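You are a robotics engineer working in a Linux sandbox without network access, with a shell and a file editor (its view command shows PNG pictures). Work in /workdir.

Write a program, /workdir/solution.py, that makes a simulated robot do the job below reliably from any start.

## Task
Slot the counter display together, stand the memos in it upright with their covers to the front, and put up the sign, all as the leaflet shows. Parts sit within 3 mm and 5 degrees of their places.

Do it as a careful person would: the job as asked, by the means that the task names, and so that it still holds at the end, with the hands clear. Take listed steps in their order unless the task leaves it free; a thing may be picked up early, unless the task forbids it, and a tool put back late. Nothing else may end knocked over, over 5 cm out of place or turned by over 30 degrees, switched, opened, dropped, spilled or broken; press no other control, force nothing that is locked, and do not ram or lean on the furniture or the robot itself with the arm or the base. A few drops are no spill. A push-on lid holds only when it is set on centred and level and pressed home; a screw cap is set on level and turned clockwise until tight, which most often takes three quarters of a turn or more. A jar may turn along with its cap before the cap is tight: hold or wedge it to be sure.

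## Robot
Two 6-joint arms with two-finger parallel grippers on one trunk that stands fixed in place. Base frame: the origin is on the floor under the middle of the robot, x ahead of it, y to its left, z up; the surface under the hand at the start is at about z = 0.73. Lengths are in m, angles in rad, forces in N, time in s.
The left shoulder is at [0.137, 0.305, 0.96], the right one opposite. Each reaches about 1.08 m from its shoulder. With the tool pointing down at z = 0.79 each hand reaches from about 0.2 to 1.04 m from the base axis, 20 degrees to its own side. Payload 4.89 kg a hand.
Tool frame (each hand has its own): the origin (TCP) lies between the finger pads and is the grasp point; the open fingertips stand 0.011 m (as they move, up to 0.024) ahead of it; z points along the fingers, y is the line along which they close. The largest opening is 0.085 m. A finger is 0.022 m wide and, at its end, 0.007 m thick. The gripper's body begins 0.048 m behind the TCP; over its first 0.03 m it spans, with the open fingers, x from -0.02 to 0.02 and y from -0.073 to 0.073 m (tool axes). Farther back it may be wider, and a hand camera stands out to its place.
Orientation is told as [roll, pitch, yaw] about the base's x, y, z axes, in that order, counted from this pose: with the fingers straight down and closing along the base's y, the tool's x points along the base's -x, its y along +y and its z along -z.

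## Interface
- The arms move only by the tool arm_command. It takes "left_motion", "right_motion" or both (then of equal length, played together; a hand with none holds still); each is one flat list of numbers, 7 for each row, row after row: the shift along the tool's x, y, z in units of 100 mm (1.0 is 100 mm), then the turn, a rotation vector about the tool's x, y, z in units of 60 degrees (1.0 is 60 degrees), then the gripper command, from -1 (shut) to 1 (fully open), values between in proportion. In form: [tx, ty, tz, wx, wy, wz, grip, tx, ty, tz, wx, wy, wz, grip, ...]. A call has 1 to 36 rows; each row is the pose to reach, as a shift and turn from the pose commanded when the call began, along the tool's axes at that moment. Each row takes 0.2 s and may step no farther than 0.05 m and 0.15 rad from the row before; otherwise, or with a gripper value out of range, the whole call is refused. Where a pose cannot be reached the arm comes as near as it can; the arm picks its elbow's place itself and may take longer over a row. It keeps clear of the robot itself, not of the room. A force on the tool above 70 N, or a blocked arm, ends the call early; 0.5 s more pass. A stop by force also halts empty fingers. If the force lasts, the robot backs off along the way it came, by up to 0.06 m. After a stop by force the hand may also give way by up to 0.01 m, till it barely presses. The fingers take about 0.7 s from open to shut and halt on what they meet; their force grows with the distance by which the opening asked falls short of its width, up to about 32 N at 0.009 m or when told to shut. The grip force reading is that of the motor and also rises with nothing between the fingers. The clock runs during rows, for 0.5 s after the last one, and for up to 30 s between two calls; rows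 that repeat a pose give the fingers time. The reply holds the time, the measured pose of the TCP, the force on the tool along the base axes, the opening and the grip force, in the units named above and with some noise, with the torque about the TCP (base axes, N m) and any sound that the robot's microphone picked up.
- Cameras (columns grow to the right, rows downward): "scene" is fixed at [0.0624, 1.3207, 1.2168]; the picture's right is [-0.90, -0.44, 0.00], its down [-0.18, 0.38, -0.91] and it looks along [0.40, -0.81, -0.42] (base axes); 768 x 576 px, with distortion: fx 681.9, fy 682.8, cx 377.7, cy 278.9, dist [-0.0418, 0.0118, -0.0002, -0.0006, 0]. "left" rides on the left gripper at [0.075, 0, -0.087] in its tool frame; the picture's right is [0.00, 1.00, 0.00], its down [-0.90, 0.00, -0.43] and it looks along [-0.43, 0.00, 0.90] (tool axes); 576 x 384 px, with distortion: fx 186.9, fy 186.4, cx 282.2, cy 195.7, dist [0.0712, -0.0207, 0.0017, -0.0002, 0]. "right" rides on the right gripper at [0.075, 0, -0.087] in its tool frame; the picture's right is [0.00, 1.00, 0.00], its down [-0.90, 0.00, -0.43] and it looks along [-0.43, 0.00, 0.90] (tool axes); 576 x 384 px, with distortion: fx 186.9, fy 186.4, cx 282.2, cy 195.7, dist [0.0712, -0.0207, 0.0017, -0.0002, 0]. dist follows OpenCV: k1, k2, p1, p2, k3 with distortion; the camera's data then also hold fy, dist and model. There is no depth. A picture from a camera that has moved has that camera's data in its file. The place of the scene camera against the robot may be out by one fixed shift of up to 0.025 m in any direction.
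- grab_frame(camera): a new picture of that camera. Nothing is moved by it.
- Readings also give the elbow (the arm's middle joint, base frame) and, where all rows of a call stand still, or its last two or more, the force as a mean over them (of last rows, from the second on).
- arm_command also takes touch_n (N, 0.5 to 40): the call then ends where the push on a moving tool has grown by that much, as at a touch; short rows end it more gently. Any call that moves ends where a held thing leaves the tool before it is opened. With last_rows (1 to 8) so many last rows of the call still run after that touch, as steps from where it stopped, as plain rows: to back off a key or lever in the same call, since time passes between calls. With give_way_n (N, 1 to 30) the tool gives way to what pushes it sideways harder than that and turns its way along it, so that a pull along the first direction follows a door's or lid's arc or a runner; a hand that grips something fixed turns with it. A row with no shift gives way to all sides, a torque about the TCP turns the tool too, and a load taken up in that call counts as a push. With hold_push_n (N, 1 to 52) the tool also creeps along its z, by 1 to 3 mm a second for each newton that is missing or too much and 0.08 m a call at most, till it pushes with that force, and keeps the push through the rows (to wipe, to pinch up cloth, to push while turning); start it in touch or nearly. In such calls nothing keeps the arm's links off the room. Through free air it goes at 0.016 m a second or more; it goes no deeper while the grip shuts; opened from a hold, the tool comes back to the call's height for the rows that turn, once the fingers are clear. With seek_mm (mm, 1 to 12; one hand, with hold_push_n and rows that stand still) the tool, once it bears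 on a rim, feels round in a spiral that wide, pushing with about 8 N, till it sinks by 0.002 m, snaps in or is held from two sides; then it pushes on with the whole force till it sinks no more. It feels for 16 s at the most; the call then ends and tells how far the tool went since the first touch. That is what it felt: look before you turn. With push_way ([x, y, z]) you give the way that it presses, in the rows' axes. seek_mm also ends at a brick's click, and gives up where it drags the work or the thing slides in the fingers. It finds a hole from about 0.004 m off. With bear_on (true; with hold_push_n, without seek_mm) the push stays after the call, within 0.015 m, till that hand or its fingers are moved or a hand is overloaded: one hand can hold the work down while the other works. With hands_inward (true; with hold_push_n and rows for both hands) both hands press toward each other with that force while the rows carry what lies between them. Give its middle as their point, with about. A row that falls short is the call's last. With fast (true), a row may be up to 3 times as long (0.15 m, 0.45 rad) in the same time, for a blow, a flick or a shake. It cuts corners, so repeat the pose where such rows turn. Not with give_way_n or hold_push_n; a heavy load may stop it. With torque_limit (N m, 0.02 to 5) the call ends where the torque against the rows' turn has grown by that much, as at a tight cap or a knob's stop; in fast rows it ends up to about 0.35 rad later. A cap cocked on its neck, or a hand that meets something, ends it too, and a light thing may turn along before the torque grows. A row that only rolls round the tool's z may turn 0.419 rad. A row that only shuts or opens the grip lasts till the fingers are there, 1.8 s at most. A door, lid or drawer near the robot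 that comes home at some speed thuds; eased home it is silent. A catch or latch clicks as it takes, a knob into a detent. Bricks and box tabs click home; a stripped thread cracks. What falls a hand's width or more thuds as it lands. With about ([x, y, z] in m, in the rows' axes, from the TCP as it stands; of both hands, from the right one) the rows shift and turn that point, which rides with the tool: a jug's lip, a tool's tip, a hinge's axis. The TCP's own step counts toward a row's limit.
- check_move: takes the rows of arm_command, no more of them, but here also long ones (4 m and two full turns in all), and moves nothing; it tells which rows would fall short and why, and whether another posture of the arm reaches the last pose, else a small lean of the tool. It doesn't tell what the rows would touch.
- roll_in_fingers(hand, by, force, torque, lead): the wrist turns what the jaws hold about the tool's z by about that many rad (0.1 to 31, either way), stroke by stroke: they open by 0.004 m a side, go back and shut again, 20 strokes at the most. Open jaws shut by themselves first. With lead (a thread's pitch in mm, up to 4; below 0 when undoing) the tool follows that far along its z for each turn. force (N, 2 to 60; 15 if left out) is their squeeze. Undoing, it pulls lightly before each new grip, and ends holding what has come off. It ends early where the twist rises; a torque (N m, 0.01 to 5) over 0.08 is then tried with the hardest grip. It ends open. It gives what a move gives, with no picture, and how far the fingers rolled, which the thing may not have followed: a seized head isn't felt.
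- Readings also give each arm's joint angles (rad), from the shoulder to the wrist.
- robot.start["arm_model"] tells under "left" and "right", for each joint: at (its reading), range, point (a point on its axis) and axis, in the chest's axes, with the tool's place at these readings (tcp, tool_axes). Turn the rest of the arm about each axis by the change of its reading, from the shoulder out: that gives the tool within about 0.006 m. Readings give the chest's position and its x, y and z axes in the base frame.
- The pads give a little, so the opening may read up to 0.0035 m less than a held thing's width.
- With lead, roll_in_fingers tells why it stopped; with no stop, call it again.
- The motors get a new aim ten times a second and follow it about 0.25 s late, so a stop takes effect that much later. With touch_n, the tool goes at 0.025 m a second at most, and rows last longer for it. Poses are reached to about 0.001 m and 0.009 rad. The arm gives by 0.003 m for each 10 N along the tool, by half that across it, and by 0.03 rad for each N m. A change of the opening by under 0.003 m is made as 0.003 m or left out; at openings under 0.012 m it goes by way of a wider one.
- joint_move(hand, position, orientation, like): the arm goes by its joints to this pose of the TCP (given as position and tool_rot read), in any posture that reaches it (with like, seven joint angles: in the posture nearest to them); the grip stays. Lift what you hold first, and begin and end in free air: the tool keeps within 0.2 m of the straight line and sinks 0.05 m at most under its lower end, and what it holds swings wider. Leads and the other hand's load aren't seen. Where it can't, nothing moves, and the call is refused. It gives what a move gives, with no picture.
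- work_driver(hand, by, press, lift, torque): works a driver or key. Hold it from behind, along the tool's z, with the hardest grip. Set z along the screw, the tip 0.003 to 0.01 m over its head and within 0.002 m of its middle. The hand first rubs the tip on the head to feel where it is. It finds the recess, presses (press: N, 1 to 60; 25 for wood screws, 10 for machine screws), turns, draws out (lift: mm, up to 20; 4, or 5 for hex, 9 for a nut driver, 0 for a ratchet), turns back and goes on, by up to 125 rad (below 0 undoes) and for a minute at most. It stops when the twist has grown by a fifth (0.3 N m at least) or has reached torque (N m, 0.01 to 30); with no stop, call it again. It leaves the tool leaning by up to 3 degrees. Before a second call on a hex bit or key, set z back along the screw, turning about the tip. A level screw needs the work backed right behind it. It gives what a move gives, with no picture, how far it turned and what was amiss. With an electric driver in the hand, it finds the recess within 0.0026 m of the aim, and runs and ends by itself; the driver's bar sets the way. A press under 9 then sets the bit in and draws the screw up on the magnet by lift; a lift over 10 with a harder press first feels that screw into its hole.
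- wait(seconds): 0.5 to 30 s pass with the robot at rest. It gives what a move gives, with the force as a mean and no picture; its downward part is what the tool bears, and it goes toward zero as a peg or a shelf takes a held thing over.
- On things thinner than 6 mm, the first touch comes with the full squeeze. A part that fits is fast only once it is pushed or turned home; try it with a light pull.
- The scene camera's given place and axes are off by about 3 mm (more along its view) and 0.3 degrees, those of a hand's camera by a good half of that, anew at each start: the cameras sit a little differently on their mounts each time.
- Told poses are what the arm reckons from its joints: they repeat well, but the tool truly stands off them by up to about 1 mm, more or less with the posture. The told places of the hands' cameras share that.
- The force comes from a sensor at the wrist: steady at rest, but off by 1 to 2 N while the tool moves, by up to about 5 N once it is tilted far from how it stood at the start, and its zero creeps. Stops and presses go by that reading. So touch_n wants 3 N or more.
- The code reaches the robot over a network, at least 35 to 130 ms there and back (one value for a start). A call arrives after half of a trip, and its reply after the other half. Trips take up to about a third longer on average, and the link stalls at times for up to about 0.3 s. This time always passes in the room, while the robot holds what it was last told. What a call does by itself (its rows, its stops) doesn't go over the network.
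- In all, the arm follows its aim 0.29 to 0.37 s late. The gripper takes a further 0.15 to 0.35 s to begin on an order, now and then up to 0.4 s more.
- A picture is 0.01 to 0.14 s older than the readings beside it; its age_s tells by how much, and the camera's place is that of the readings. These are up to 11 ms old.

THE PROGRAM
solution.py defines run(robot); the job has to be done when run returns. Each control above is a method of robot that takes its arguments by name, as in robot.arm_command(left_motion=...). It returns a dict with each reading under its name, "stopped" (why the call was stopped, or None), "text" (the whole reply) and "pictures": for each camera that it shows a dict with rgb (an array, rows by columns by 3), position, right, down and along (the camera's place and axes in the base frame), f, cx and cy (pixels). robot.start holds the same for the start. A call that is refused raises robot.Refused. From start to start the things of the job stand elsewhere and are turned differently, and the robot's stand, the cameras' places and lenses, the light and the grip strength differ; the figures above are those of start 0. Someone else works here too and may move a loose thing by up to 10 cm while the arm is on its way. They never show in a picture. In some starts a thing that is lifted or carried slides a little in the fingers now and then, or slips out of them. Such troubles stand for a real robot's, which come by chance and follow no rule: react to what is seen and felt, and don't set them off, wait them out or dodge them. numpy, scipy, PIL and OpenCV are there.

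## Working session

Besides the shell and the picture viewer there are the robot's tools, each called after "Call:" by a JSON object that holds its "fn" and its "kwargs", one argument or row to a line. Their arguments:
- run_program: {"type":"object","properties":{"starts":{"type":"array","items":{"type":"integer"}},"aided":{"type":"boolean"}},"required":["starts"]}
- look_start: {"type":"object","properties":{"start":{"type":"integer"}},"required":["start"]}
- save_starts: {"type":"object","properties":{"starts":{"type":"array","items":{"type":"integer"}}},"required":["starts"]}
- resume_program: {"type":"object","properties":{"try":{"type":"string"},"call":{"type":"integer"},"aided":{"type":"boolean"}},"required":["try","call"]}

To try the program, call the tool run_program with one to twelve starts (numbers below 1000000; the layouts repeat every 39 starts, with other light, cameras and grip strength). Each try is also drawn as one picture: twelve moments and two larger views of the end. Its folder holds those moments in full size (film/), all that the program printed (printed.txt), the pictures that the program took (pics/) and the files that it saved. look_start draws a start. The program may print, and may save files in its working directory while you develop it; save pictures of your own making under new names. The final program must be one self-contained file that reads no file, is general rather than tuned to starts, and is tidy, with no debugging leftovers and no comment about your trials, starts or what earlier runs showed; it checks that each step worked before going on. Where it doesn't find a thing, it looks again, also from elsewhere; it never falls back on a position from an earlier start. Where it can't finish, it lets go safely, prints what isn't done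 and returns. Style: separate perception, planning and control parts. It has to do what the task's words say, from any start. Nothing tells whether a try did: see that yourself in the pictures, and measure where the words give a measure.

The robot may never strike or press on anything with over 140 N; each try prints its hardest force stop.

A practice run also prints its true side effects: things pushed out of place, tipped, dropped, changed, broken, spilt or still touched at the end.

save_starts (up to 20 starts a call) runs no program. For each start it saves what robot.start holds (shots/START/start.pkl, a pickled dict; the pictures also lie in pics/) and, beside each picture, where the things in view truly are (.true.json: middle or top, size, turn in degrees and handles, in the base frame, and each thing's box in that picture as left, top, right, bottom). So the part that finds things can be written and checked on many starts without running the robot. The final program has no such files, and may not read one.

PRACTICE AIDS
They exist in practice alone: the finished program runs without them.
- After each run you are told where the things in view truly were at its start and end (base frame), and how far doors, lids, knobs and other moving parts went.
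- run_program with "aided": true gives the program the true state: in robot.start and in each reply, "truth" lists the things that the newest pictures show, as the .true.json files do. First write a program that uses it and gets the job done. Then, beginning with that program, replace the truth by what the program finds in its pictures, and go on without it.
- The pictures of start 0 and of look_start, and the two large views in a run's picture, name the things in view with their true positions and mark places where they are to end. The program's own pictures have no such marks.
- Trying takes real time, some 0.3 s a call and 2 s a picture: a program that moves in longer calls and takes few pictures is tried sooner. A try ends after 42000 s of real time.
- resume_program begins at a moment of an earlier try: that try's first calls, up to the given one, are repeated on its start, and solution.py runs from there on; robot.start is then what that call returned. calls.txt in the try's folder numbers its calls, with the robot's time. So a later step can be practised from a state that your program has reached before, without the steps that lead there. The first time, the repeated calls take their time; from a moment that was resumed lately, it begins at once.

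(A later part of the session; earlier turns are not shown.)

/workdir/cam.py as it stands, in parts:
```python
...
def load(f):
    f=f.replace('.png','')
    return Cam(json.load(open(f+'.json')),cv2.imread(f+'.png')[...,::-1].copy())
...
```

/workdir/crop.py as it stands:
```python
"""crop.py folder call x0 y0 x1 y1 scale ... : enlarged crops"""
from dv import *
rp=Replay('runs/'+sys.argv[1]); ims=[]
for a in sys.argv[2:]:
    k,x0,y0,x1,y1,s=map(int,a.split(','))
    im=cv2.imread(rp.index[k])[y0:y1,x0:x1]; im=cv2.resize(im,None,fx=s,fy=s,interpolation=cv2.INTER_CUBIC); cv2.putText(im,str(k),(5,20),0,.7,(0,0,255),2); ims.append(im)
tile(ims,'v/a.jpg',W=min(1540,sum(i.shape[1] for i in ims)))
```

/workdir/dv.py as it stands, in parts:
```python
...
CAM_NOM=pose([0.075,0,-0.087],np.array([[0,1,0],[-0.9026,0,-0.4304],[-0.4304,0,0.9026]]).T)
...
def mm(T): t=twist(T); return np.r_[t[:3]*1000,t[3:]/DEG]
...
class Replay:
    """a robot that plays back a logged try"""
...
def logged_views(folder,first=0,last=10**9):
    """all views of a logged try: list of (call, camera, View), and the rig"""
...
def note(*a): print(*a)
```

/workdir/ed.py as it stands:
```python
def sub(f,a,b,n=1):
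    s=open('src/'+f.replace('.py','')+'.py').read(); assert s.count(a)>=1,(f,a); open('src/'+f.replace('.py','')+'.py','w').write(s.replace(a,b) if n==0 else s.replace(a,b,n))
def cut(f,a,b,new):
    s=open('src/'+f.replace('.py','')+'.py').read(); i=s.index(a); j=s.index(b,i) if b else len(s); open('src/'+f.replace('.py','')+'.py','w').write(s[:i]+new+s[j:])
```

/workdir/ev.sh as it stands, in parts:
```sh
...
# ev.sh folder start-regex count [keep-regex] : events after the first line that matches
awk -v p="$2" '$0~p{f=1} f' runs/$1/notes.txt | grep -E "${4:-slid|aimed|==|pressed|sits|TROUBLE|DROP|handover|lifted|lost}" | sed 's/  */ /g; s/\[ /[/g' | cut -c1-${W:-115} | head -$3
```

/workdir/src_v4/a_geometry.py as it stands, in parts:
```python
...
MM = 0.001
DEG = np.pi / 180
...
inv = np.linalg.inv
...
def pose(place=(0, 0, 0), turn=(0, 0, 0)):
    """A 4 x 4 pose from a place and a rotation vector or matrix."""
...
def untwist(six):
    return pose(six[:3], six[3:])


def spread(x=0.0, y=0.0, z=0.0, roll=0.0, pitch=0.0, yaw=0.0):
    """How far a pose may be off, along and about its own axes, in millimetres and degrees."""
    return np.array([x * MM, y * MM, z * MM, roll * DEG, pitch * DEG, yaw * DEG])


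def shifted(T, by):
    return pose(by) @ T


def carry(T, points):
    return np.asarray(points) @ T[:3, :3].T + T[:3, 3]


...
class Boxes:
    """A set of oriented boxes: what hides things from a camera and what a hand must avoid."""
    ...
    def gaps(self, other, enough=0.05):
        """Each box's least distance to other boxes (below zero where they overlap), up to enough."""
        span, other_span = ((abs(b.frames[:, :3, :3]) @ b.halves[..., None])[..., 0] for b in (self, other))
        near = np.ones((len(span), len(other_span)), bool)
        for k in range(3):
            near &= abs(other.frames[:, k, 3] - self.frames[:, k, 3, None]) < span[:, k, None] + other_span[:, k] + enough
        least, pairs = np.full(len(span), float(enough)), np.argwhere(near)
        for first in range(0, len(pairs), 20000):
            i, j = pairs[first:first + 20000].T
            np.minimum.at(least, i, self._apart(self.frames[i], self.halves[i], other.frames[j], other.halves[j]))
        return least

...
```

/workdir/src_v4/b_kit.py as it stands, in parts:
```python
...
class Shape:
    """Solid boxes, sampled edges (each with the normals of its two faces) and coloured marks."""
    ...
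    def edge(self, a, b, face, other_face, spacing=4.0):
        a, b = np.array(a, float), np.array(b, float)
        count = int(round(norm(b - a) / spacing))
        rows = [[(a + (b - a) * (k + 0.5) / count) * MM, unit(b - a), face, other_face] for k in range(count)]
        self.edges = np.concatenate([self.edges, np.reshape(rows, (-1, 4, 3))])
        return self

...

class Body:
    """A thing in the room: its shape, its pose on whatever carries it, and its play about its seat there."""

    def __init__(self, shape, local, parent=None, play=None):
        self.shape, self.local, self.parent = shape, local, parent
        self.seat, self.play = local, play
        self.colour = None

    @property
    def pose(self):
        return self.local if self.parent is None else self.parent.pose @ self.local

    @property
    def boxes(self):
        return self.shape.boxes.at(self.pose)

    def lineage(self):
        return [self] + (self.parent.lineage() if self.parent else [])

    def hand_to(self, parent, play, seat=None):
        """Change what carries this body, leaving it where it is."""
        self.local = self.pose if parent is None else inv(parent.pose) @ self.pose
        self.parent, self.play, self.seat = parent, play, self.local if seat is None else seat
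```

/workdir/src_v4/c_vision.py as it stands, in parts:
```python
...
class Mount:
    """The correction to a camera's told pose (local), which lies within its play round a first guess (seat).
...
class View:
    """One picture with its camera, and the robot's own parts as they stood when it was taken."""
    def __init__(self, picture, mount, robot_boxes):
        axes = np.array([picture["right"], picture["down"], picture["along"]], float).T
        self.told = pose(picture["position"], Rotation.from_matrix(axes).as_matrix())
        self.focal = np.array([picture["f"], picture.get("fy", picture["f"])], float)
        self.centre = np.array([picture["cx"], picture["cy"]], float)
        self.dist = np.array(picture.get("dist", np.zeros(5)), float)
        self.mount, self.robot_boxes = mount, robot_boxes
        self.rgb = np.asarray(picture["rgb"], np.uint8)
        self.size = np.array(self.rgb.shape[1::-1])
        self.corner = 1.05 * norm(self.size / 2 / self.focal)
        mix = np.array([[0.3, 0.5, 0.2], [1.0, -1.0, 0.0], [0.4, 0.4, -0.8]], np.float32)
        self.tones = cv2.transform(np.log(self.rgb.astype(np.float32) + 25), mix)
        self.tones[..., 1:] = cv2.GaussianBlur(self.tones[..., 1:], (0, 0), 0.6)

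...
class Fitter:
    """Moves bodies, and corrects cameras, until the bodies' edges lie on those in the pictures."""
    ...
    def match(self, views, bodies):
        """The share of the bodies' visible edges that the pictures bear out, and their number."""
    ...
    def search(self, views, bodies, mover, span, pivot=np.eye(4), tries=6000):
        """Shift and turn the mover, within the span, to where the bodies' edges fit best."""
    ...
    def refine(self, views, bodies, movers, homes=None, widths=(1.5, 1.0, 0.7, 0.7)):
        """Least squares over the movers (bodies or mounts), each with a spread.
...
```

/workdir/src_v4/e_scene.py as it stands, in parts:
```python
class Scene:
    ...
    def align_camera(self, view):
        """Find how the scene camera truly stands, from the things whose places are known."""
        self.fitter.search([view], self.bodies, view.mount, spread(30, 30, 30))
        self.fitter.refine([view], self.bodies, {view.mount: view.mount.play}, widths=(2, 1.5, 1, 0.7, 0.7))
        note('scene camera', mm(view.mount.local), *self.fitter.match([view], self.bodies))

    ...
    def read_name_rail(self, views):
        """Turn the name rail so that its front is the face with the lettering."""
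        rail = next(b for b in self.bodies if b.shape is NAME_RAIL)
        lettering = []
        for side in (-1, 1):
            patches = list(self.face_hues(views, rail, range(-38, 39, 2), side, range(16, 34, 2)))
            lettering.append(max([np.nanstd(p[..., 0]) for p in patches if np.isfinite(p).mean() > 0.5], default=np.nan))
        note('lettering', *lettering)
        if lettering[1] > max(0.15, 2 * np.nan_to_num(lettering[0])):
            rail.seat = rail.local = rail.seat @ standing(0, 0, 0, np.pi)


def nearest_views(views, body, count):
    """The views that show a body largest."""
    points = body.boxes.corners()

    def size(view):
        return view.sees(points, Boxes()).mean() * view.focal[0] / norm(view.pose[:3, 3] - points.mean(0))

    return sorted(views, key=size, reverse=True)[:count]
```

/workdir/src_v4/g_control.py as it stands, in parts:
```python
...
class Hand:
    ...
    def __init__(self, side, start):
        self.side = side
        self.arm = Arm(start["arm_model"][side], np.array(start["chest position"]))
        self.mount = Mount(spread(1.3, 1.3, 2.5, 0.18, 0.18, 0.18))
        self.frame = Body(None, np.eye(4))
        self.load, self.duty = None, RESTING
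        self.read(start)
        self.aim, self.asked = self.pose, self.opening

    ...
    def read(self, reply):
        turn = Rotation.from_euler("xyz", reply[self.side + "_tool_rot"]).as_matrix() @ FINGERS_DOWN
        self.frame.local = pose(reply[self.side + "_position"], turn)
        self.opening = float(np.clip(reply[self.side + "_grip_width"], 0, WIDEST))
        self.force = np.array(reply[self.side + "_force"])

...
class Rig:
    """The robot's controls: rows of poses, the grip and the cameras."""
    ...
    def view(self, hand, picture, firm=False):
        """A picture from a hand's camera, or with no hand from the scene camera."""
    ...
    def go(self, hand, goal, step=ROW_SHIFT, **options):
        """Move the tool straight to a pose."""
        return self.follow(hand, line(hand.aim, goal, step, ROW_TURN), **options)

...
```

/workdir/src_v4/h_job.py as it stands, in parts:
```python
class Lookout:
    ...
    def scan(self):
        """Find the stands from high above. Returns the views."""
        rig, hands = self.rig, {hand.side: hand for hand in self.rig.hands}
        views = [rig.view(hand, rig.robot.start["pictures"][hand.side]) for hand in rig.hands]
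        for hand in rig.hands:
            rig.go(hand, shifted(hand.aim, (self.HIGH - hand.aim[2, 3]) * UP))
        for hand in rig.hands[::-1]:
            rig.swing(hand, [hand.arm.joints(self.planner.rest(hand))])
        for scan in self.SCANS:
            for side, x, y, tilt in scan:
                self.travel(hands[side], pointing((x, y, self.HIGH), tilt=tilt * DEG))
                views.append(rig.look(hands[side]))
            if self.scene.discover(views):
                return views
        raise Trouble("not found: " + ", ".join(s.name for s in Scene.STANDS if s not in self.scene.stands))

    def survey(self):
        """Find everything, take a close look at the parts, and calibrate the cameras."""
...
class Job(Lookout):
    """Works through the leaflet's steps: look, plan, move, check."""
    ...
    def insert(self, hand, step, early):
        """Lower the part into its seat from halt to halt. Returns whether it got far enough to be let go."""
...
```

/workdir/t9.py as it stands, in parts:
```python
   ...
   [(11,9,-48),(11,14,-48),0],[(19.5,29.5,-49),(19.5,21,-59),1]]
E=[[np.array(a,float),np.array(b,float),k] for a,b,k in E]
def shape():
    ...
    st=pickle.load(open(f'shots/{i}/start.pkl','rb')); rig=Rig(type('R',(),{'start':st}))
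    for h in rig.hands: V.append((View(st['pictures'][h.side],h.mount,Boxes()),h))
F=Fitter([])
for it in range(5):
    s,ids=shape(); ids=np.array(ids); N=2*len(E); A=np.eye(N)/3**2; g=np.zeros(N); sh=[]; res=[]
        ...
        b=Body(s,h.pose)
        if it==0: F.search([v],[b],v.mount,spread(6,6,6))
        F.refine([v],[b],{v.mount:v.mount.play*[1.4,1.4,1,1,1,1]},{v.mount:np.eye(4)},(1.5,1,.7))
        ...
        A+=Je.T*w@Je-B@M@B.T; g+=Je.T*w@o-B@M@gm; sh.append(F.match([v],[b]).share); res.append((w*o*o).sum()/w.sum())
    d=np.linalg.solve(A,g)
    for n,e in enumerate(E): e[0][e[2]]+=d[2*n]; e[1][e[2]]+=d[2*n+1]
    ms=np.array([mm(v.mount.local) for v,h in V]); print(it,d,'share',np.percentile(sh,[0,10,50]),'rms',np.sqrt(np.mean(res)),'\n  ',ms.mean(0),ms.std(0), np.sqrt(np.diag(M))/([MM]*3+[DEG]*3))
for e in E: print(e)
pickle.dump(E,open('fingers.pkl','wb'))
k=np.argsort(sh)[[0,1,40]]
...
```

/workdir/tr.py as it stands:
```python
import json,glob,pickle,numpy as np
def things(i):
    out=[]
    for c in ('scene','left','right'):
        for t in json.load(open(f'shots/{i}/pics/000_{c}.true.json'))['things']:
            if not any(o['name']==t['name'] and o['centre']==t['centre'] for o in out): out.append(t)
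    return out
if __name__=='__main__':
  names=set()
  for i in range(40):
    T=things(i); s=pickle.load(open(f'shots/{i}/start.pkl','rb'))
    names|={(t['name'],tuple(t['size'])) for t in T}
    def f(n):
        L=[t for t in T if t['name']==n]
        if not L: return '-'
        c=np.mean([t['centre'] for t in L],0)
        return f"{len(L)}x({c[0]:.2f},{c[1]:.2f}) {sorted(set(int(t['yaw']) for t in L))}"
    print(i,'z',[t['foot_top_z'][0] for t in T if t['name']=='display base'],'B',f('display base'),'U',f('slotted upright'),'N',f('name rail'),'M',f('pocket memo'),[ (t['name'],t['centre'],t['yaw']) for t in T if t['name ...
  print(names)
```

View /workdir/v/a.jpg

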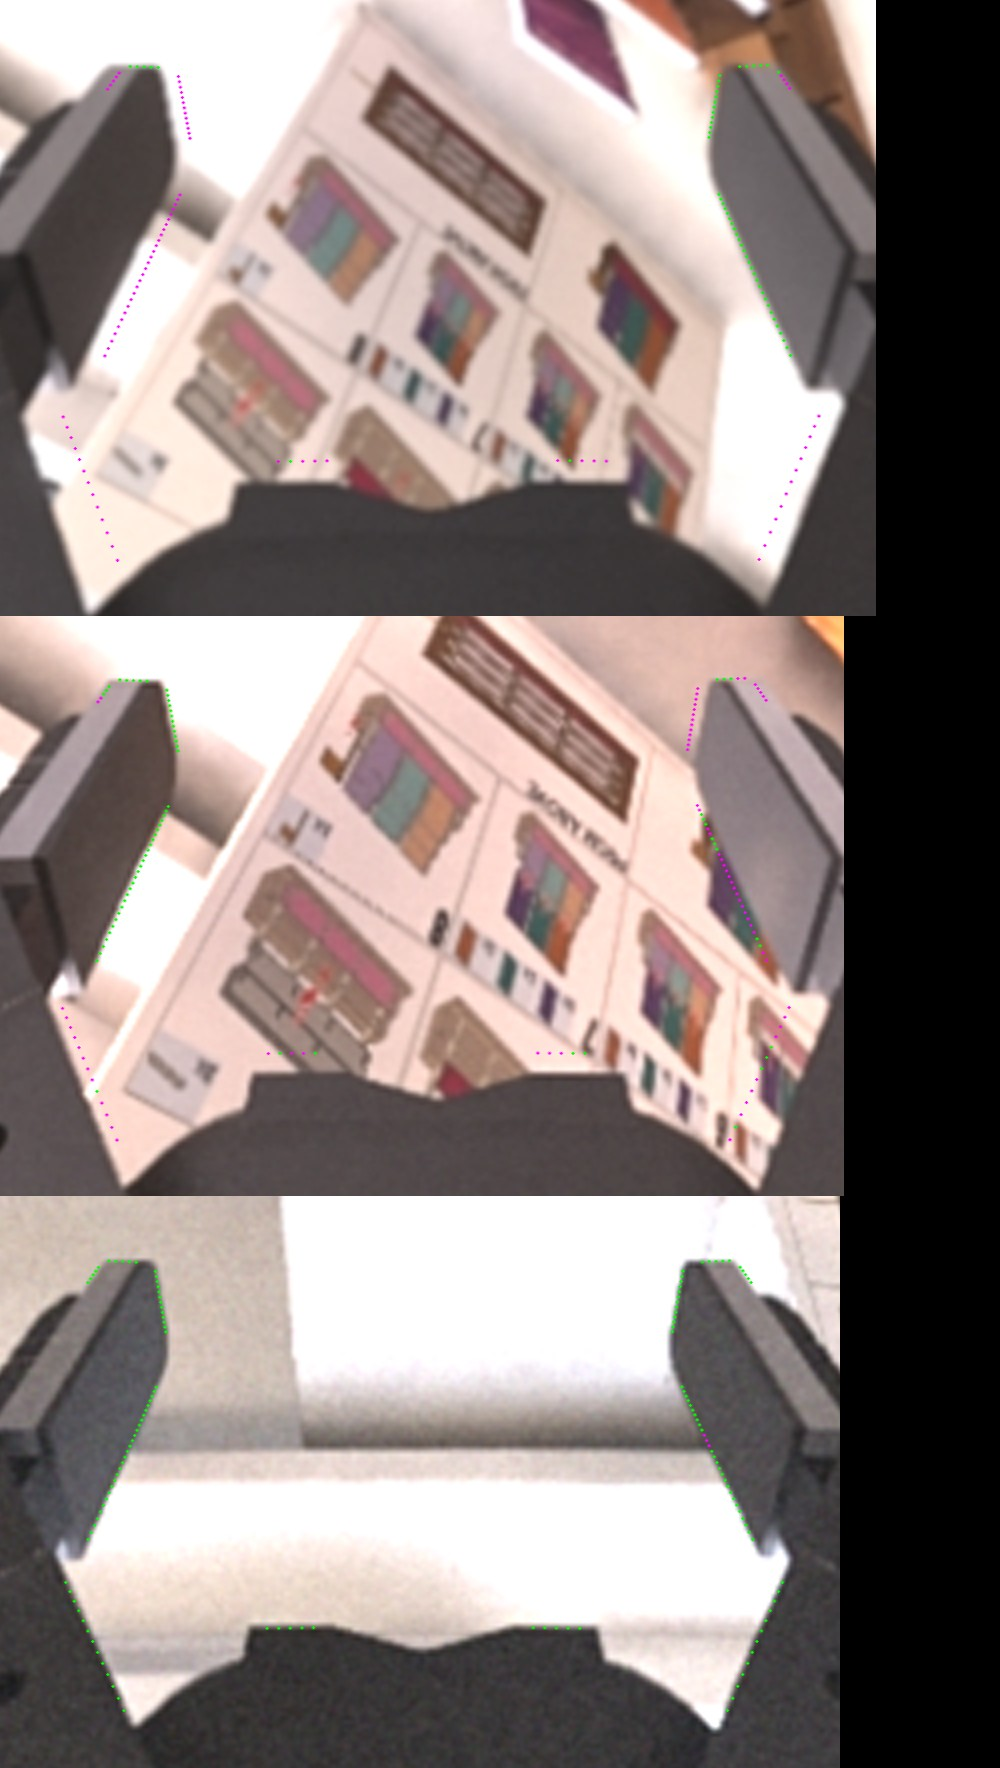

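```bash
cd /workdir && sed -i 's/if it==0: F.search(\[v\],\[b\],v.mount,spread(6,6,6))/v.mount.local=np.eye(4); F.search([v],[b],v.mount,spread(6,6,7),tries=40000)/; s/range(5)/range(6)/' t9.py && python3 t9.py | tail -10 && cat > t10.py <<'E'
from dv import *
import re
E=pickle.load(open('fingers.pkl','rb')); s=Shape('f')
for a,b,k in E:
    for m in (1,-1): s.edge(a*(1,m,1),b*(1,m,1),X,-Z,1.0)
F=Fitter([]); D=[]
for f in sorted(glob.glob('runs/01[235]_*')):
    if not os.path.exists(f+'/notes.txt'): continue
    line=[l for l in open(f+'/notes.txt') if 'mounts' in l]
    if not line: continue
    g=re.findall(r'\[([^\]]*)\]',line[0]); ms=[np.array(x.split(),float) for x in g[1:3]]; share=float(line[0].split()[-2])
    V,rig=logged_views(f,0,int(g[0])); rp=Replay(f); r0=Rig(rp)
    for h,m in zip(r0.hands,ms):
        L=[v.rgb for k,c,v in V if c==h.side]
        v=View({**rp.start['pictures'][h.side],'rgb':np.median(L,0)},h.mount,Boxes()); b=Body(s,h.pose)
        F.search([v],[b],v.mount,spread(6,6,7),tries=40000); F.refine([v],[b],{v.mount:v.mount.play*[1.4,1.4,1,1,1,1]},{v.mount:np.eye(4)},(1.5,1,.7))
        q=mm(v.mount.local); d=m-q; eff=np.r_[d[0]+130*d[4]*DEG,d[1]-130*d[3]*DEG,d[2]]
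        print(f[5:],h.side[0],len(L),share,'%.2f'%F.match([v],[b]).share,q,d,eff)
        if len(L)>=8 and share>.62: D.append(np.r_[d,eff])
print(np.mean(D,0),np.std(D,0),len(D))
E
python3 t10.py | sed 's/  */ /g'
```

```text
4 [ 0.18  0.18  0.06  0.06  0.08  0.07 -0.03 -0.03  0.19  0.2  -0.07 -0.07] share [0.6  0.76 0.88] rms 0.33286843134671545 
   [-0.14 -0.98  1.13  0.01  0.17 -0.04] [0.93 1.09 2.   0.08 0.12 0.12] [0.06 0.15 0.04 0.1  0.04 0.05]
5 [-0.26 -0.26 -0.1  -0.11 -0.13 -0.13  0.03  0.03 -0.26 -0.25  0.07  0.07] share [0.6  0.77 0.88] rms 0.32986019593246413 
   [-0.14 -1.06  1.17  0.02  0.17 -0.04] [0.92 1.09 2.02 0.08 0.13 0.12] [0.06 0.15 0.04 0.1  0.04 0.05]
[array([11.  , 43.6 ,  8.87]), array([11.  , 49.  ,  9.39]), 2]
[array([11.  , 49.46,  8.  ]), array([11.  , 49.48,  3.  ]), 1]
[array([-10.04,  42.6 ,   5.  ]), array([-10.1,  42.6, -23. ]), 0]
[array([-4. , 41.9, 10. ]), array([ 9.  , 41.92, 10.  ]), 1]
[array([ 11.25,   9.  , -48.  ]), array([ 11.26,  14.  , -48.  ]), 0]
[array([ 19.5 ,  28.99, -49.  ]), array([ 19.5 ,  20.41, -59.  ]), 1]
012_start118 l 6 0.64 0.90 [-1.6 -2.14 3.61 0.04 0.08 -0.2 ] [ 0.28 0.78 -1.22 -0.15 -0.11 -0.07] [ 0.03 1.11 -1.22]
012_start118 r 13 0.64 0.88 [-2.2 0.19 0.89 -0.13 0.08 -0.09] [ 0.1 2.12 -0.92 0.2 -0.08 0.09] [-0.07 1.66 -0.92]
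012_start124 l 5 0.67 0.84 [-0.55 -1.03 0.85 0.06 0.24 0.03] [ 0.56 0.14 -1.9 -0.3 -0.05 -0.01] [ 0.45 0.82 -1.9 ]
012_start124 r 14 0.67 0.83 [-0.02 1.23 -4.2 -0.01 0.12 0.15] [ 1.18 0.76 -1.7 -0.12 -0.26 0.04] [ 0.59 1.03 -1.7 ]
012_start127 l 15 0.72 0.88 [-0.92 -1.08 4.19 -0.09 0.22 0.19] [ 0.39 1.06 -1.07 0.05 -0.14 0.06] [ 0.06 0.95 -1.07]
012_start127 r 4 0.72 0.95 [-0.01 0.08 1.6 -0.05 0.08 -0.08] [ 1.03 0.14 -1.94 -0.26 -0.21 -0.06] [ 0.54 0.74 -1.94]
012_start132 l 7 0.58 0.75 [-0.6 -0.75 6.26 -0.2 0.07 -0.03] [ 0.72 1.84 -2.92 0.13 -0.05 0.06] [ 0.61 1.55 -2.92]
012_start132 r 12 0.58 0.80 [ 1.59 1.56 0.68 -0.16 0.27 -0.11] [-0.46 1.37 -1.9 0.19 -0.02 0.05] [-0.51 0.94 -1.9 ]
013_start156 l 15 0.68 0.79 [ 0.23 -1.5 2.64 -0.06 0.17 -0.03] [ 0.8 1.49 -0.78 -0.16 -0.25 0.15] [ 0.23 1.86 -0.78]
013_start156 r 4 0.68 0.98 [-0.57 -0.37 1.69 -0.01 0.14 0.04] [ 1.17 1.5 -1.33 -0.2 -0.11 -0.04] [ 0.93 1.96 -1.33]
013_start157 l 8 0.68 0.90 [-0.74 -1.2 1.22 0.11 0.28 -0.09] [ 0.83 -1.59 -0.83 -0.3 -0.18 0.27] [ 0.42 -0.91 -0.83]
013_start157 r 11 0.68 0.91 [-0.33 -1.23 1.85 0.01 0.1 -0.13] [ 0.33 0.48 -1.3 -0.19 -0.19 0.07] [-0.1 0.9 -1.3]
013_start159 l 15 0.73 0.91 [-0.87 -1.81 1.82 0.08 0.08 -0.08] [ 0.77 0.58 -2.41 -0.21 -0.06 -0.08] [ 0.63 1.05 -2.41]
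013_start159 r 4 0.73 0.96 [ 0.02 -1.68 1.07 0.04 0.13 0.01] [ 1.11 0.56 -1.72 -0.2 -0.12 0.1 ] [ 0.84 1. -1.72]
013_start160 l 15 0.41 0.77 [ 3.71 0.46 0.82 -0.06 0.26 -0.13] [-3.72 0.61 0.36 -0.22 0.09 0.14] [-3.51 1.12 0.36]
013_start160 r 4 0.41 0.96 [ 1.53 -0.03 -1.63 0.03 0.35 -0.05] [-0.04 4.46 1.19 0.1 -0.26 -0.04] [-0.62 4.23 1.19]
013_start164 l 15 0.68 0.98 [ 0.05 -0.58 1.28 0.08 0.21 -0.01] [ 0.41 0.64 -1.18 -0.06 -0.13 0.11] [ 0.12 0.78 -1.18]
013_start164 r 4 0.68 0.96 [-0.91 2.13 0.59 0.05 0.08 0.01] [ 0.82 1.42 -0.57 0.01 -0.1 -0.03] [ 0.6 1.39 -0.57]
013_start167 l 15 0.59 0.90 [ 0.19 -2.18 1.23 0.04 -0.04 -0.01] [ 0.11 0.04 -1.28 -0.23 -0.12 0.08] [-0.16 0.56 -1.28]
013_start167 r 4 0.59 0.94 [ 2.65 -0.29 1.87 -0.09 0.25 -0.09] [ 1.01 0.82 -1.78 -0.19 -0.21 0.13] [ 0.54 1.26 -1.78]
013_start168 l 10 0.67 0.93 [-1.16 1.11 -0.87 -0.04 0.21 0.17] [ 0.91 2.08 -1.38 -0.16 -0.22 0.08] [ 0.4 2.44 -1.38]
013_start168 r 15 0.67 0.90 [-0.75 -0.39 -0.53 0.1 0.07 -0.09] [ 0.2 1.41 -1.17 0.03 -0.13 0.05] [-0.09 1.34 -1.17]
015_start156 l 15 0.68 0.76 [ 0.33 -1.55 2.57 -0.07 0.13 -0.01] [ 0.86 1.47 -0.65 -0.15 -0.21 0.11] [ 0.38 1.8 -0.65]
015_start156 r 4 0.68 0.98 [-0.57 -0.39 1.7 -0.02 0.13 0.03] [ 1.22 1.52 -1.18 -0.23 -0.08 -0.06] [ 1.04 2.04 -1.18]
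015_start157 l 8 0.69 0.89 [-0.73 -1.2 1.2 0.12 0.27 -0.09] [ 0.79 -1.33 -1.08 -0.28 -0.18 0.25] [ 0.38 -0.7 -1.08]
015_start157 r 11 0.69 0.91 [-0.33 -1.24 1.84 0.01 0.1 -0.13] [ 0.34 0.26 -1.34 -0.21 -0.21 0.07] [-0.14 0.73 -1.34]
015_start158 l 15 0.69 0.86 [-0.16 0.1 -0.82 -0.05 0.13 0.04] [ 0.06 0.78 -0.95 -0.2 -0.03 0.07] [-0.01 1.22 -0.95]
015_start158 r 4 0.69 0.96 [-0.29 -0.02 0.3 0.05 0.02 0.04] [ 1.14 0.68 -0.93 -0.1 -0.15 0.03] [ 0.81 0.92 -0.93]
015_start159 l 15 0.73 0.91 [-0.88 -1.81 1.83 0.07 0.09 -0.07] [ 0.76 0.76 -2.13 -0.16 -0.07 -0.07] [ 0.6 1.13 -2.13]
015_start159 r 4 0.73 0.96 [ 0.02 -1.67 1.09 0.03 0.13 0.01] [ 1.56 0.55 -1.87 -0.18 -0.2 0.09] [ 1.12 0.97 -1.87]
015_start160 l 15 0.49 0.76 [ 3.79 0.45 0.81 -0.05 0.22 -0.07] [-2.19 0.54 -0.19 -0.18 0.07 0.18] [-2.02 0.94 -0.19]
015_start160 r 4 0.49 0.96 [ 1.52 -0.09 -1.61 0. 0.34 -0.07] [ 1.26 4.09 0.13 0.26 -0.33 0.05] [0.51 3.51 0.13]
015_start163 l 9 0.59 0.95 [-0.83 -2.71 -0.37 0.11 0.15 -0.1 ] [ 0.65 1.55 -1.32 -0.11 -0.1 0.02] [ 0.41 1.8 -1.32]
015_start163 r 10 0.59 0.68 [-2.17 0.49 0.5 -0.08 -0.05 0.03] [-0.93 2.02 -0.68 0.06 0.12 -0.02] [-0.66 1.89 -0.68]
015_start167 l 15 0.69 0.89 [ 0.17 -2.21 1.25 0.01 -0.02 -0.02] [ 0.36 0.66 -1.09 -0.09 -0.14 0.1 ] [ 0.05 0.86 -1.09]
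015_start167 r 4 0.69 0.95 [ 2.64 -0.32 1.89 -0.1 0.26 -0.09] [ 1.01 0.94 -1.7 -0.12 -0.21 0.15] [ 0.54 1.21 -1.7 ]
015_start168 l 10 0.68 0.92 [-1.14 1.09 -0.9 -0.04 0.21 0.18] [ 0.87 1.62 -1.51 -0.19 -0.21 0.06] [ 0.4 2.04 -1.51]
015_start168 r 15 0.68 0.93 [-0.77 -0.35 -0.43 0.09 0.08 -0.07] [ 0.28 1.35 -1.36 0.04 -0.13 0.04] [-0.03 1.26 -1.36]
[ 0.57 0.81 -1.27 -0.12 -0.16 0.08 0.21 1.08 -1.27] [0.32 0.96 0.44 0.12 0.06 0.08 0.26 0.81 0.44] 18
```

```bash
cd /workdir && python3 - <<'E'
from ed import *
sub('c_vision','np.array([picture["cx"], picture["cy"]], float)','np.array([picture["cx"], picture["cy"]]) - 0.5')
s=open('t9.py').read()
s=s.replace("E=[[np.array(a,float),np.array(b,float),k] for a,b,k in E]","E=pickle.load(open('fingers.pkl','rb'))")
s=s.replace("    d=np.linalg.solve(A,g)\n","    d=np.linalg.solve(A,g)*0\n")
s=s.replace("    ms=np.array([mm(v.mount.local) for v,h in V]);","""    ms=np.array([mm(v.mount.local) for v,h in V]); mean=ms.mean(0)*[0,1,1,1,0,0]*([MM]*3+[DEG]*3); G=CAM_NOM@inv(untwist(mean))@inv(CAM_NOM)
    for e in E: e[0]=carry(G,e[0]*MM)/MM; e[1]=carry(G,e[1]*MM)/MM
    """).replace("     print(it","    print(it").replace("range(6)","range(3)")
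open('t9b.py','w').write(s)
E
python3 t9b.py | tail -12;  python3 t10.py | sed 's/  */ /g' | tail -13
```

```text
0 [ 0.  0.  0.  0.  0.  0. -0. -0.  0.  0. -0. -0.] share [0.54 0.75 0.87] rms 0.34865118568580006 
   [-0.11 -1.18  0.94  0.04  0.04 -0.01] [0.91 1.1  2.   0.08 0.13 0.12] [0.06 0.15 0.04 0.1  0.04 0.05]
1 [ 0.  0.  0.  0.  0.  0. -0. -0.  0.  0. -0. -0.] share [0.55 0.75 0.87] rms 0.34493739800004436 
   [-0.11  0.04  0.01  0.02  0.04 -0.01] [0.91 1.09 2.   0.08 0.13 0.12] [0.06 0.15 0.04 0.1  0.04 0.05]
2 [ 0.  0.  0.  0.  0.  0. -0. -0.  0.  0. -0. -0.] share [0.55 0.75 0.87] rms 0.34203250944820224 
   [-0.11  0.03  0.01  0.02  0.04 -0.01] [0.91 1.09 1.99 0.08 0.13 0.12] [0.06 0.15 0.04 0.1  0.04 0.05]
[array([10.28, 43.6 ,  7.43]), array([10.28, 49.  ,  7.96]), 2]
[array([10.28, 49.46,  6.57]), array([10.29, 49.48,  1.57]), 1]
[array([-10.76,  42.6 ,   3.54]), array([-10.78,  42.6 , -24.46]), 0]
[array([-4.72, 41.9 ,  8.55]), array([ 8.28, 41.92,  8.56]), 1]
[array([ 10.6 ,   9.  , -49.43]), array([ 10.62,  14.  , -49.43]), 0]
[array([ 18.86,  28.99, -50.42]), array([ 18.87,  20.41, -60.42]), 1]
015_start158 l 15 0.69 0.83 [-0.12 1.07 -1.96 -0.04 -0.01 0.07] [ 0.02 -0.19 0.19 -0.21 0.11 0.04] [0.26 0.28 0.19]
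015_start158 r 4 0.69 0.97 [-0.24 0.94 -0.83 0.06 -0.12 0.07] [ 1.09 -0.28 0.2 -0.11 -0.01 -0. ] [ 1.08 -0.03 0.2 ]
015_start159 l 15 0.73 0.93 [-0.82 -0.85 0.68 0.08 -0.05 -0.04] [ 0.7 -0.2 -0.98 -0.17 0.07 -0.1 ] [ 0.87 0.19 -0.98]
015_start159 r 4 0.73 0.97 [ 0.08 -0.71 -0.05 0.04 -0.02 0.05] [ 1.5 -0.41 -0.73 -0.19 -0.05 0.05] [ 1.38 0.02 -0.73]
015_start160 l 15 0.49 0.73 [ 3.83 1.44 -0.29 -0.04 0.08 -0.04] [-2.23 -0.45 0.91 -0.19 0.21 0.15] [-1.76 -0.02 0.91]
015_start160 r 4 0.49 0.95 [ 1.58 0.88 -2.73 0.01 0.2 -0.03] [ 1.2 3.12 1.25 0.25 -0.19 0.01] [0.77 2.56 1.25]
015_start163 l 9 0.59 0.93 [-0.77 -1.77 -1.52 0.11 0.01 -0.07] [ 0.59 0.61 -0.17 -0.11 0.04 -0.01] [ 0.68 0.87 -0.17]
015_start163 r 10 0.59 0.68 [-2.13 1.48 -0.59 -0.08 -0.18 0.08] [-0.97 1.03 0.41 0.06 0.25 -0.07] [-0.41 0.91 0.41]
015_start167 l 15 0.69 0.86 [ 0.22 -1.24 0.12 0.02 -0.16 0.02] [ 0.31 -0.31 0.04 -0.1 0. 0.06] [ 0.32 -0.09 0.04]
015_start167 r 4 0.69 0.93 [ 2.7 0.67 0.77 -0.08 0.11 -0.05] [ 0.95 -0.05 -0.58 -0.14 -0.06 0.11] [ 0.81 0.26 -0.58]
015_start168 l 10 0.68 0.90 [-1.1 2.04 -2.04 -0.04 0.07 0.22] [ 0.83 0.67 -0.37 -0.19 -0.07 0.02] [ 0.67 1.1 -0.37]
015_start168 r 15 0.68 0.89 [-0.72 0.59 -1.59 0.09 -0.05 -0.03] [ 0.23 0.41 -0.2 0.04 0. 0. ] [ 0.24 0.32 -0.2 ]
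[ 0.52 -0.15 -0.13 -0.13 -0.02 0.05 0.48 0.14 -0.13] [0.32 0.95 0.43 0.13 0.07 0.08 0.26 0.8 0.43] 18
```

```bash
cd /workdir && python3 - <<'E'
from ed import *
sub('b_kit','''class Body:''','''def gripper_outline():
    """Edges of the wide open gripper that its own camera sees against the room: pads, inner links and body."""
    shape = Shape("gripper")
    ends = (((10.3, 43.6, 7.4), (10.3, 49, 8)), ((10.3, 49.5, 6.6), (10.3, 49.5, 1.6)),
            ((-10.8, 42.6, 3.5), (-10.8, 42.6, -24.5)), ((-4.7, 41.9, 8.6), (8.3, 41.9, 8.6)),
            ((18.9, 29, -50.4), (18.9, 20.4, -60.4)), ((10.6, 9, -49.4), (10.6, 14, -49.4)))
    for (a, b), side in itertools.product(ends, (-1, 1)):
        shape.edge(np.multiply(a, (1, side, 1)), np.multiply(b, (1, side, 1)), X, -Z, 1)
    return shape


class Body:''')
sub('e_scene','''def nearest_views(''','''def align_hand_camera(view, tool):
    """Find how a hand's camera truly sits, from the open gripper in its picture and the tool's pose."""
    fitter, gripper, mount = Fitter([]), [Body(gripper_outline(), tool)], view.mount
    fitter.search([view], gripper, mount, spread(6, 6, 7), tries=40000)
    fitter.refine([view], gripper, {mount: mount.play}, {mount: mount.seat})
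    note('fingers', mm(mount.local), *fitter.match([view], gripper))
    if fitter.match([view], gripper).share > 0.45:
        mount.seat, mount.play = mount.local, spread(0.2, 0.4, 0.3, 0.1, 0.08, 0.08)
    mount.local = mount.seat


def nearest_views(''')
sub('g_control','Mount(spread(1.3, 1.3, 2.5, 0.18, 0.18, 0.18))','Mount(spread(1.8, 1.8, 2.5, 0.18, 0.18, 0.18))')
sub('h_job','''        for hand in rig.hands:
            rig.go(hand, shifted(hand.aim, (self.HIGH''','''        for hand in rig.hands:
            align_hand_camera(View(rig.robot.start["pictures"][hand.side], hand.mount, Boxes()), hand.pose)
            rig.go(hand, shifted(hand.aim, (self.HIGH''')
E
cat > t11.py <<'E'
"""replay the survey of logged tries with the current sources"""
from dv import *
import dv
for f in sys.argv[1:]:
    out=[]; dv.note=lambda *a: out.append(a) if a[0] in('fingers','mounts','scene camera','memo','lettering','lost') or 'rack' in a[0] or a[0] in('base','leaflet') else None
    rp=Replay('runs/'+f); job=Job(rp)
    try: job.survey()
    except Exception as e: print('EXC',repr(e))
    print(f)
    for a in out:
        if a[0]!='memo': print('  ',*[('%.2f'%x if isinstance(x,float) else x) for x in a])
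    print('   memo',*['%d:%.2f/%.2f'%(a[1],a[3],a[4]) for a in out if a[0]=='memo'])
E
(python3 t11.py 015_start160 015_start167 > o1.txt &  python3 t11.py 015_start163 015_start156 > o2.txt; wait); cat o1.txt o2.txt | sed 's/  */ /g'; for s in 160 167 163 156; do grep -E "^\[[0-9]+\] (base|leaflet|[a-z ]*rack) \[" runs/015_start$s/notes.txt | awk '{printf "%s ", $(NF-1)}'; echo; done
```

```text
015_start160
 fingers [ 3.98 1.26 -0.35 -0.08 -0.02 -0.04] 0.66 138
 fingers [ 1.61 0.69 -2.81 -0.02 0.17 -0.05] 0.90 138
 track short memo rack 0.67 828 [-1.1 0.75 -0.33] | 0.65 452 [ 0.3 -0.1 -0.5] | 0.69 376 [ 0.3 -0.1 -0.5]
 track long memo rack 0.74 977 [1.02 1.31 0.13] | 0.71 526 [0.1 0.3 0.2] | 0.77 451 [0.1 0.3 0.2]
 track upright rack 0.62 1845 [ 1.45 -0.36 0.31] | 0.64 900 [ 0.3 0.4 -0.1] | 0.59 945 [ 0.3 0.4 -0.1]
 track base 0.74 1360 [-0.63 -1.42 -0.04] | 0.72 901 [-0.3 0. -0.1] | 0.78 459 [-0.3 0. -0.1]
 track rail rack 0.65 541 [-1.88 -0.75 0.21] | 0.62 860 [-0.4 0.7 -0.8] | 0.53 827 [-0.4 0.7 -0.8]
 track long memo rack 0.73 1976 [ 0.2 0.15 -0.29] | 0.76 451 [0.1 1.1 0. ] | 0.69 526 [0.1 1.1 0. ] | 0.72 632 [0.1 1.1 0. ]
 track short memo rack 0.67 1714 [ 1.19 0.25 -0.02] | 0.65 468 [ 0. -0.1 -0.4] | 0.69 376 [ 0. -0.1 -0.4] | 0.64 432 [ 0. -0.1 -0.4]
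 lettering 0.32413962 0.038815957
 mounts [ 3.87 1.66 -0.03 -0.03 -0.01 0.1 ] [ 1.62 0.95 -2.43 0.11 0.02 0. ] 0.64 15047
 rail rack [443.87 836.72 730. -0. 0. -4.22] 0.66 414
 long memo rack [421.04 276.94 730. 0. 0. -84.52] 0.65 371
 short memo rack [387.33 148.05 730. 0. 0. -88.02] 0.64 243
 upright rack [356.68 626.09 730. 0. 0. 17.56] 0.62 292
 base [562.34 520.38 730. -0. 0. 92.91] 0.70 2912
 leaflet [695.87 586.85 730. 0. -0. -93.64] 0.33 556
 scene camera [ 6.69 -7.29 16.42 0. 0.1 0.13] 0.77 3755
 memo 208:0.08/0.04 -84:0.09/0.03 -60:0.06/0.03 48:0.06/0.02 -28:0.07/0.03 207:0.05/0.04 66:0.04/0.03 61:0.05/0.04 204:0.04/0.03
015_start167
 fingers [ 0.14 -1.17 0.14 0.05 -0.13 -0.01] 0.81 138
 fingers [ 2.79 0.79 0.95 -0.05 0.12 -0.04] 0.91 138
 track short memo rack 0.74 964 [ 0.71 -0.19 0.35] | 0.74 571 [-0.2 -0.8 -0.1] | 0.73 393 [-0.2 -0.8 -0.1]
 track long memo rack 0.78 901 [ 1.94 0.71 -0.18] | 0.79 452 [-0. -1.7 -0.1] | 0.78 449 [-0. -1.7 -0.1]
 track upright rack 0.53 2072 [-1.97 -1.25 -0.03] | 0.46 1067 [ 0. -0.8 0.3] | 0.60 1005 [ 0. -0.8 0.3]
 track base 0.80 1360 [2. 0.84 0.02] | 0.83 901 [-0.9 -0.7 0.3] | 0.73 459 [-0.9 -0.7 0.3]
 track rail rack 0.67 544 [2.73 0.82 0.09] | 0.70 862 [-0.6 0.2 -0.1] | 0.76 783 [-0.6 0.2 -0.1]
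 track long memo rack 0.76 2043 [-0.92 -0.17 -0.06] | 0.75 450 [ 0.3 -1.1 -0. ] | 0.77 450 [ 0.3 -1.1 -0. ] | 0.75 713 [ 0.3 -1.1 -0. ]
 track short memo rack 0.72 1854 [-0.15 0.01 -0.2 ] | 0.74 571 [-0.2 -1.1 -0.6] | 0.73 395 [-0.2 -1.1 -0.6] | 0.71 499 [-0.2 -1.1 -0.6]
 lettering 0.29293755 0.059276845
 mounts [ 0.12 -1.91 0.27 -0.01 -0.2 0.07] [ 3.07 0.67 0.54 -0.09 0.03 0.04] 0.70 16296
 rail rack [550.36 812.11 730. -0. 0. 24.67] 0.62 316
 long memo rack [376.96 235.2 730. 0. -0. 103.88] 0.68 298
 short memo rack [443.86 94.84 730. 0. 0. -93.79] 0.68 233
 upright rack [327.18 461.6 730. 0. 0. -11.65] 0.59 310
 base [484.98 506.14 730. -0. -0. -74.01] 0.76 3919
 leaflet [641.93 418.51 730. 0. -0. -80.16] 0.30 582
 scene camera [ -6.79 -11.09 15.63 -0.13 0.18 -0.06] 0.74 3548
 memo -49:0.03/0.05 55:0.02/0.07 -56:0.03/0.08 -69:0.03/0.09 215:0.04/0.07 208:0.05/0.04 56:0.05/0.04 54:0.06/0.04 201:0.04/0.03
EXC AssertionError((21, 'grab_frame', 'arm_command'))
015_start163
 fingers [-0.62 -1.81 -1.57 0.13 -0.08 -0.01] 0.81 138
 fingers [-2.1 1.35 -0.65 -0.04 -0.08 0.24] 0.88 138
 memo
015_start156
 fingers [ 0.35 -0.7 1.33 -0.04 0.01 0.07] 0.59 138
 fingers [-0.44 0.66 0.5 0.06 -0. 0.05] 0.95 138
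 track short memo rack 0.73 938 [ 1.37 -0.32 0.39] | 0.70 572 [-0.4 0.5 1. ] | 0.79 366 [-0.4 0.5 1. ]
 track long memo rack 0.76 900 [-2.06 -0.74 0.17] | 0.75 453 [ 0.1 -0.7 -0.1] | 0.77 447 [ 0.1 -0.7 -0.1]
 track upright rack 0.63 1832 [0.16 0.83 0.09] | 0.64 914 [0. 0.7 0.6] | 0.61 918 [0. 0.7 0.6]
 track base 0.77 1360 [0.46 0.34 0.14] | 0.78 901 [0.1 0.2 0.4] | 0.76 459 [0.1 0.2 0.4]
 track rail rack 0.68 540 [-0.18 0.93 0.04] | 0.60 861 [-0.1 0.3 0.4] | 0.63 823 [-0.1 0.3 0.4]
 track long memo rack 0.77 1847 [ 1.21 0.43 -0.1 ] | 0.75 451 [-0.2 -0.6 0.2] | 0.78 447 [-0.2 -0.6 0.2] | 0.81 487 [-0.2 -0.6 0.2]
 track short memo rack 0.71 1767 [-1.06 0.66 0.1 ] | 0.70 571 [0. 0.3 0.7] | 0.77 366 [0. 0.3 0.7] | 0.66 481 [0. 0.3 0.7]
 lettering 0.3337652 0.054293875
 mounts [ 0.75 -0.24 2.17 -0.11 -0.13 0.1 ] [ 0.01 1.02 0.64 -0.13 0.01 -0.03] 0.68 13418
 rail rack [512.18 865.26 730. -0. 0. -17.5 ] 0.57 360
 long memo rack [435.63 280.55 730. 0. 0. -98.83] 0.64 357
 short memo rack [412.69 151.16 730. 0. 0. -72.19] 0.61 169
 upright rack [335.3 575.96 730. 0. -0. -2.3 ] 0.60 176
 base [534.55 547.51 730. -0. -0. 69.45] 0.73 2574
 leaflet [680.92 443.95 730. 0. -0. -95.52] 0.40 645
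 scene camera [-16.22 -1.23 -7.13 0.07 -0.1 -0.14] 0.70 3068
 memo 208:0.06/0.02 -69:0.07/0.03 -58:0.08/0.03 53:0.07/0.03 -44:0.06/0.02 208:0.08/0.02 56:0.06/0.02 60:0.07/0.02 210:0.05/0.01
0.60 0.57 0.50 0.54 0.59 0.32 
0.62 0.68 0.68 0.58 0.76 0.30 
0.72 0.62 0.56 0.59 0.66 0.43 
0.59 0.64 0.61 0.60 0.73 0.40 
```

```bash
cd /workdir && python3 - <<'E'
from tr import things
for i in range(39):
    T=things(i); print(i,sorted(round(t['yaw']) for t in T if t['name']=='pocket memo'),'rails',[round(t['yaw']) for t in T if 'rail' in t['name']][:2],'up',[round(t['yaw']) for t in T if 'upright' in t['name']][:2],'base',[round(t['yaw']) for t in T if 'base' in t['name']])
E
grep -E "\] memo|== teal" runs/015_start167/notes.txt | sed 's/  */ /g'; python3 - <<'E'
import sys; sys.path.insert(0,'/workdir')
from dv import *
V,rig=logged_views('runs/015_start167',0,39)
print([(k,c) for k,c,v in V])
E
```

```text
0 [-99, -99, -99, -99, -72, -72, -72] rails [-18, -18] up [-92, -92] base [69]
1 [-136, -136, -136, -136, -110, -110, -110] rails [-50, -50] up [-153, -153] base [53]
2 [-96, -96, -96, -96, -63, -63, -63] rails [24, 24] up [-81, -81] base [-78]
3 [-135, -135, -135, -132, -132, -132, -132] rails [-25, -25] up [-142, -142] base [-152]
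4 [-88, -88, -88, -85, -85, -85, -85] rails [-4, -4] up [-72, -72] base [93]
5 [-139, -139, -139, -139, -133, -133, -133] rails [-59, -59] up [-133, -133] base [53]
6 [-113, -113, -113, -99, -99, -99, -99] rails [-38, -38] up [-127, -127] base [-47]
7 [-128, -128, -128, -123, -123, -123, -123] rails [-68, -68] up [-159, -159] base [-134]
8 [-94, -94, -94, -94, -75, -75, -75] rails [8, 8] up [-81, -81] base [-91]
9 [-137, -137, -137, -137, -113, -113, -113] rails [-42, -42] up [-138, -138] base [-147]
10 [-101, -101, -101, -100, -100, -100, -100] rails [-12, -12] up [-87, -87] base [-121]
11 [-94, -94, -94, -76, -76, -76, -76] rails [25, 25] up [-102, -102] base [-74]
12 [-173, -173, -173, -144, -144, -144, -144] rails [-34, -34] up [-120, -120] base [-126]
13 [-152, -152, -152, -152, -121, -121, -121] rails [-54, -54] up [-154, -154] base [-125]
14 [-137, -137, -137, -121, -121, -121, -121] rails [-56, -56] up [-153, -153] base [-143]
15 [-166, -166, -166, -137, -137, -137, -137] rails [-31, -31] up [-159, -159] base [39]
16 [-146, -146, -146, -146, -138, -138, -138] rails [-33, -33] up [-133, -133] base [33]
17 [-141, -141, -141, -141, -131, -131, -131] rails [-27, -27] up [-118, -118] base [48]
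18 [-172, -172, -172, -130, -130, -130, -130] rails [-55, -55] up [-131, -131] base [-123]
19 [-130, -130, -130, -130, -128, -128, -128] rails [-19, -19] up [-156, -156] base [-137]
20 [-79, -79, -79, -79, -60, -60, -60] rails [13, 13] up [-72, -72] base [95]
21 [-138, -138, -138, -135, -135, -135, -135] rails [-51, -51] up [-155, -155] base [-131]
22 [-82, -82, -82, -82, -78, -78, -78] rails [9, 9] up [-76, -76] base [-104]
23 [-94, -94, -94, -94, -90, -90, -90] rails [10, 10] up [-106, -106] base [91]
24 [-154, -154, -154, -140, -140, -140, -140] rails [-20, -20] up [-160, -160] base [-159]
25 [-143, -143, -143, -143, -129, -129, -129] rails [-37, -37] up [-130, -130] base [-113]
26 [-107, -107, -107, -107, -102, -102, -102] rails [-5, -5] up [-97, -97] base [-79]
27 [-95, -95, -95, -89, -89, -89, -89] rails [-18, -18] up [-88, -88] base [-115]
28 [-94, -94, -94, -94, -66, -66, -66] rails [5, 5] up [-93, -93] base [-97]
29 [-132, -132, -132, -132, -116, -116, -116] rails [-36, -36] up [-161, -161] base [-129]
30 [-116, -116, -116, -106, -106, -106, -106] rails [20, 20] up [-88, -88] base [125]
31 [-101, -101, -101, -87, -87, -87, -87] rails [1, 1] up [-93, -93] base [-116]
32 [-160, -160, -160, -123, -123, -123, -123] rails [-39, -39] up [-136, -136] base [63]
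33 [-142, -142, -142, -130, -130, -130, -130] rails [-62, -62] up [-141, -141] base [56]
34 [-155, -155, -155, -129, -129, -129, -129] rails [-23, -23] up [-135, -135] base [-154]
35 [-143, -143, -143, -143, -122, -122, -122] rails [-50, -50] up [-126, -126] base [35]
36 [-138, -138, -138, -128, -128, -128, -128] rails [-16, -16] up [-143, -143] base [-161]
37 [-136, -136, -136, -136, -114, -114, -114] rails [-57, -57] up [-145, -145] base [57]
38 [-122, -122, -122, -81, -81, -81, -81] rails [5, 5] up [-87, -87] base [-110]
[39] memo 214.94 0.80 0.04 0.04
[39] memo -68.87 0.57 0.03 0.06
[39] memo -56.52 0.59 0.05 0.05
[39] memo 55.12 0.80 0.05 0.04
[39] memo -48.16 0.39 0.04 0.04
[39] memo 208.61 0.69 0.05 0.04
[39] memo 56.18 0.85 0.05 0.04
[39] memo 54.26 1.00 0.06 0.04
[39] memo 201.55 0.57 0.04 0.06
[489] == teal memo of row 1 left [ 0. 0. 128.96 0. 180. 0. ]
[1165] == teal memo of row 1 left [ 0. 0. 128.96 0. 180. 0. ]
[(0, 'scene'), (0, 'right'), (0, 'left'), (6, 'right'), (8, 'right'), (10, 'right'), (13, 'left'), (15, 'left'), (17, 'left'), (19, 'left'), (21, 'left'), (23, 'left'), (25, 'left'), (27, 'left'), (29, 'left'), (31, 'left'), (33, 'left'), (35, 'left'), (37, 'left'), (39, 'left')]
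```

```bash
cd /workdir && python3 crop.py 015_start167 21,170,40,400,230,3 23,170,40,400,230,3 25,170,40,400,230,3 27,170,40,400,230,3
```

```text
(no output)
```

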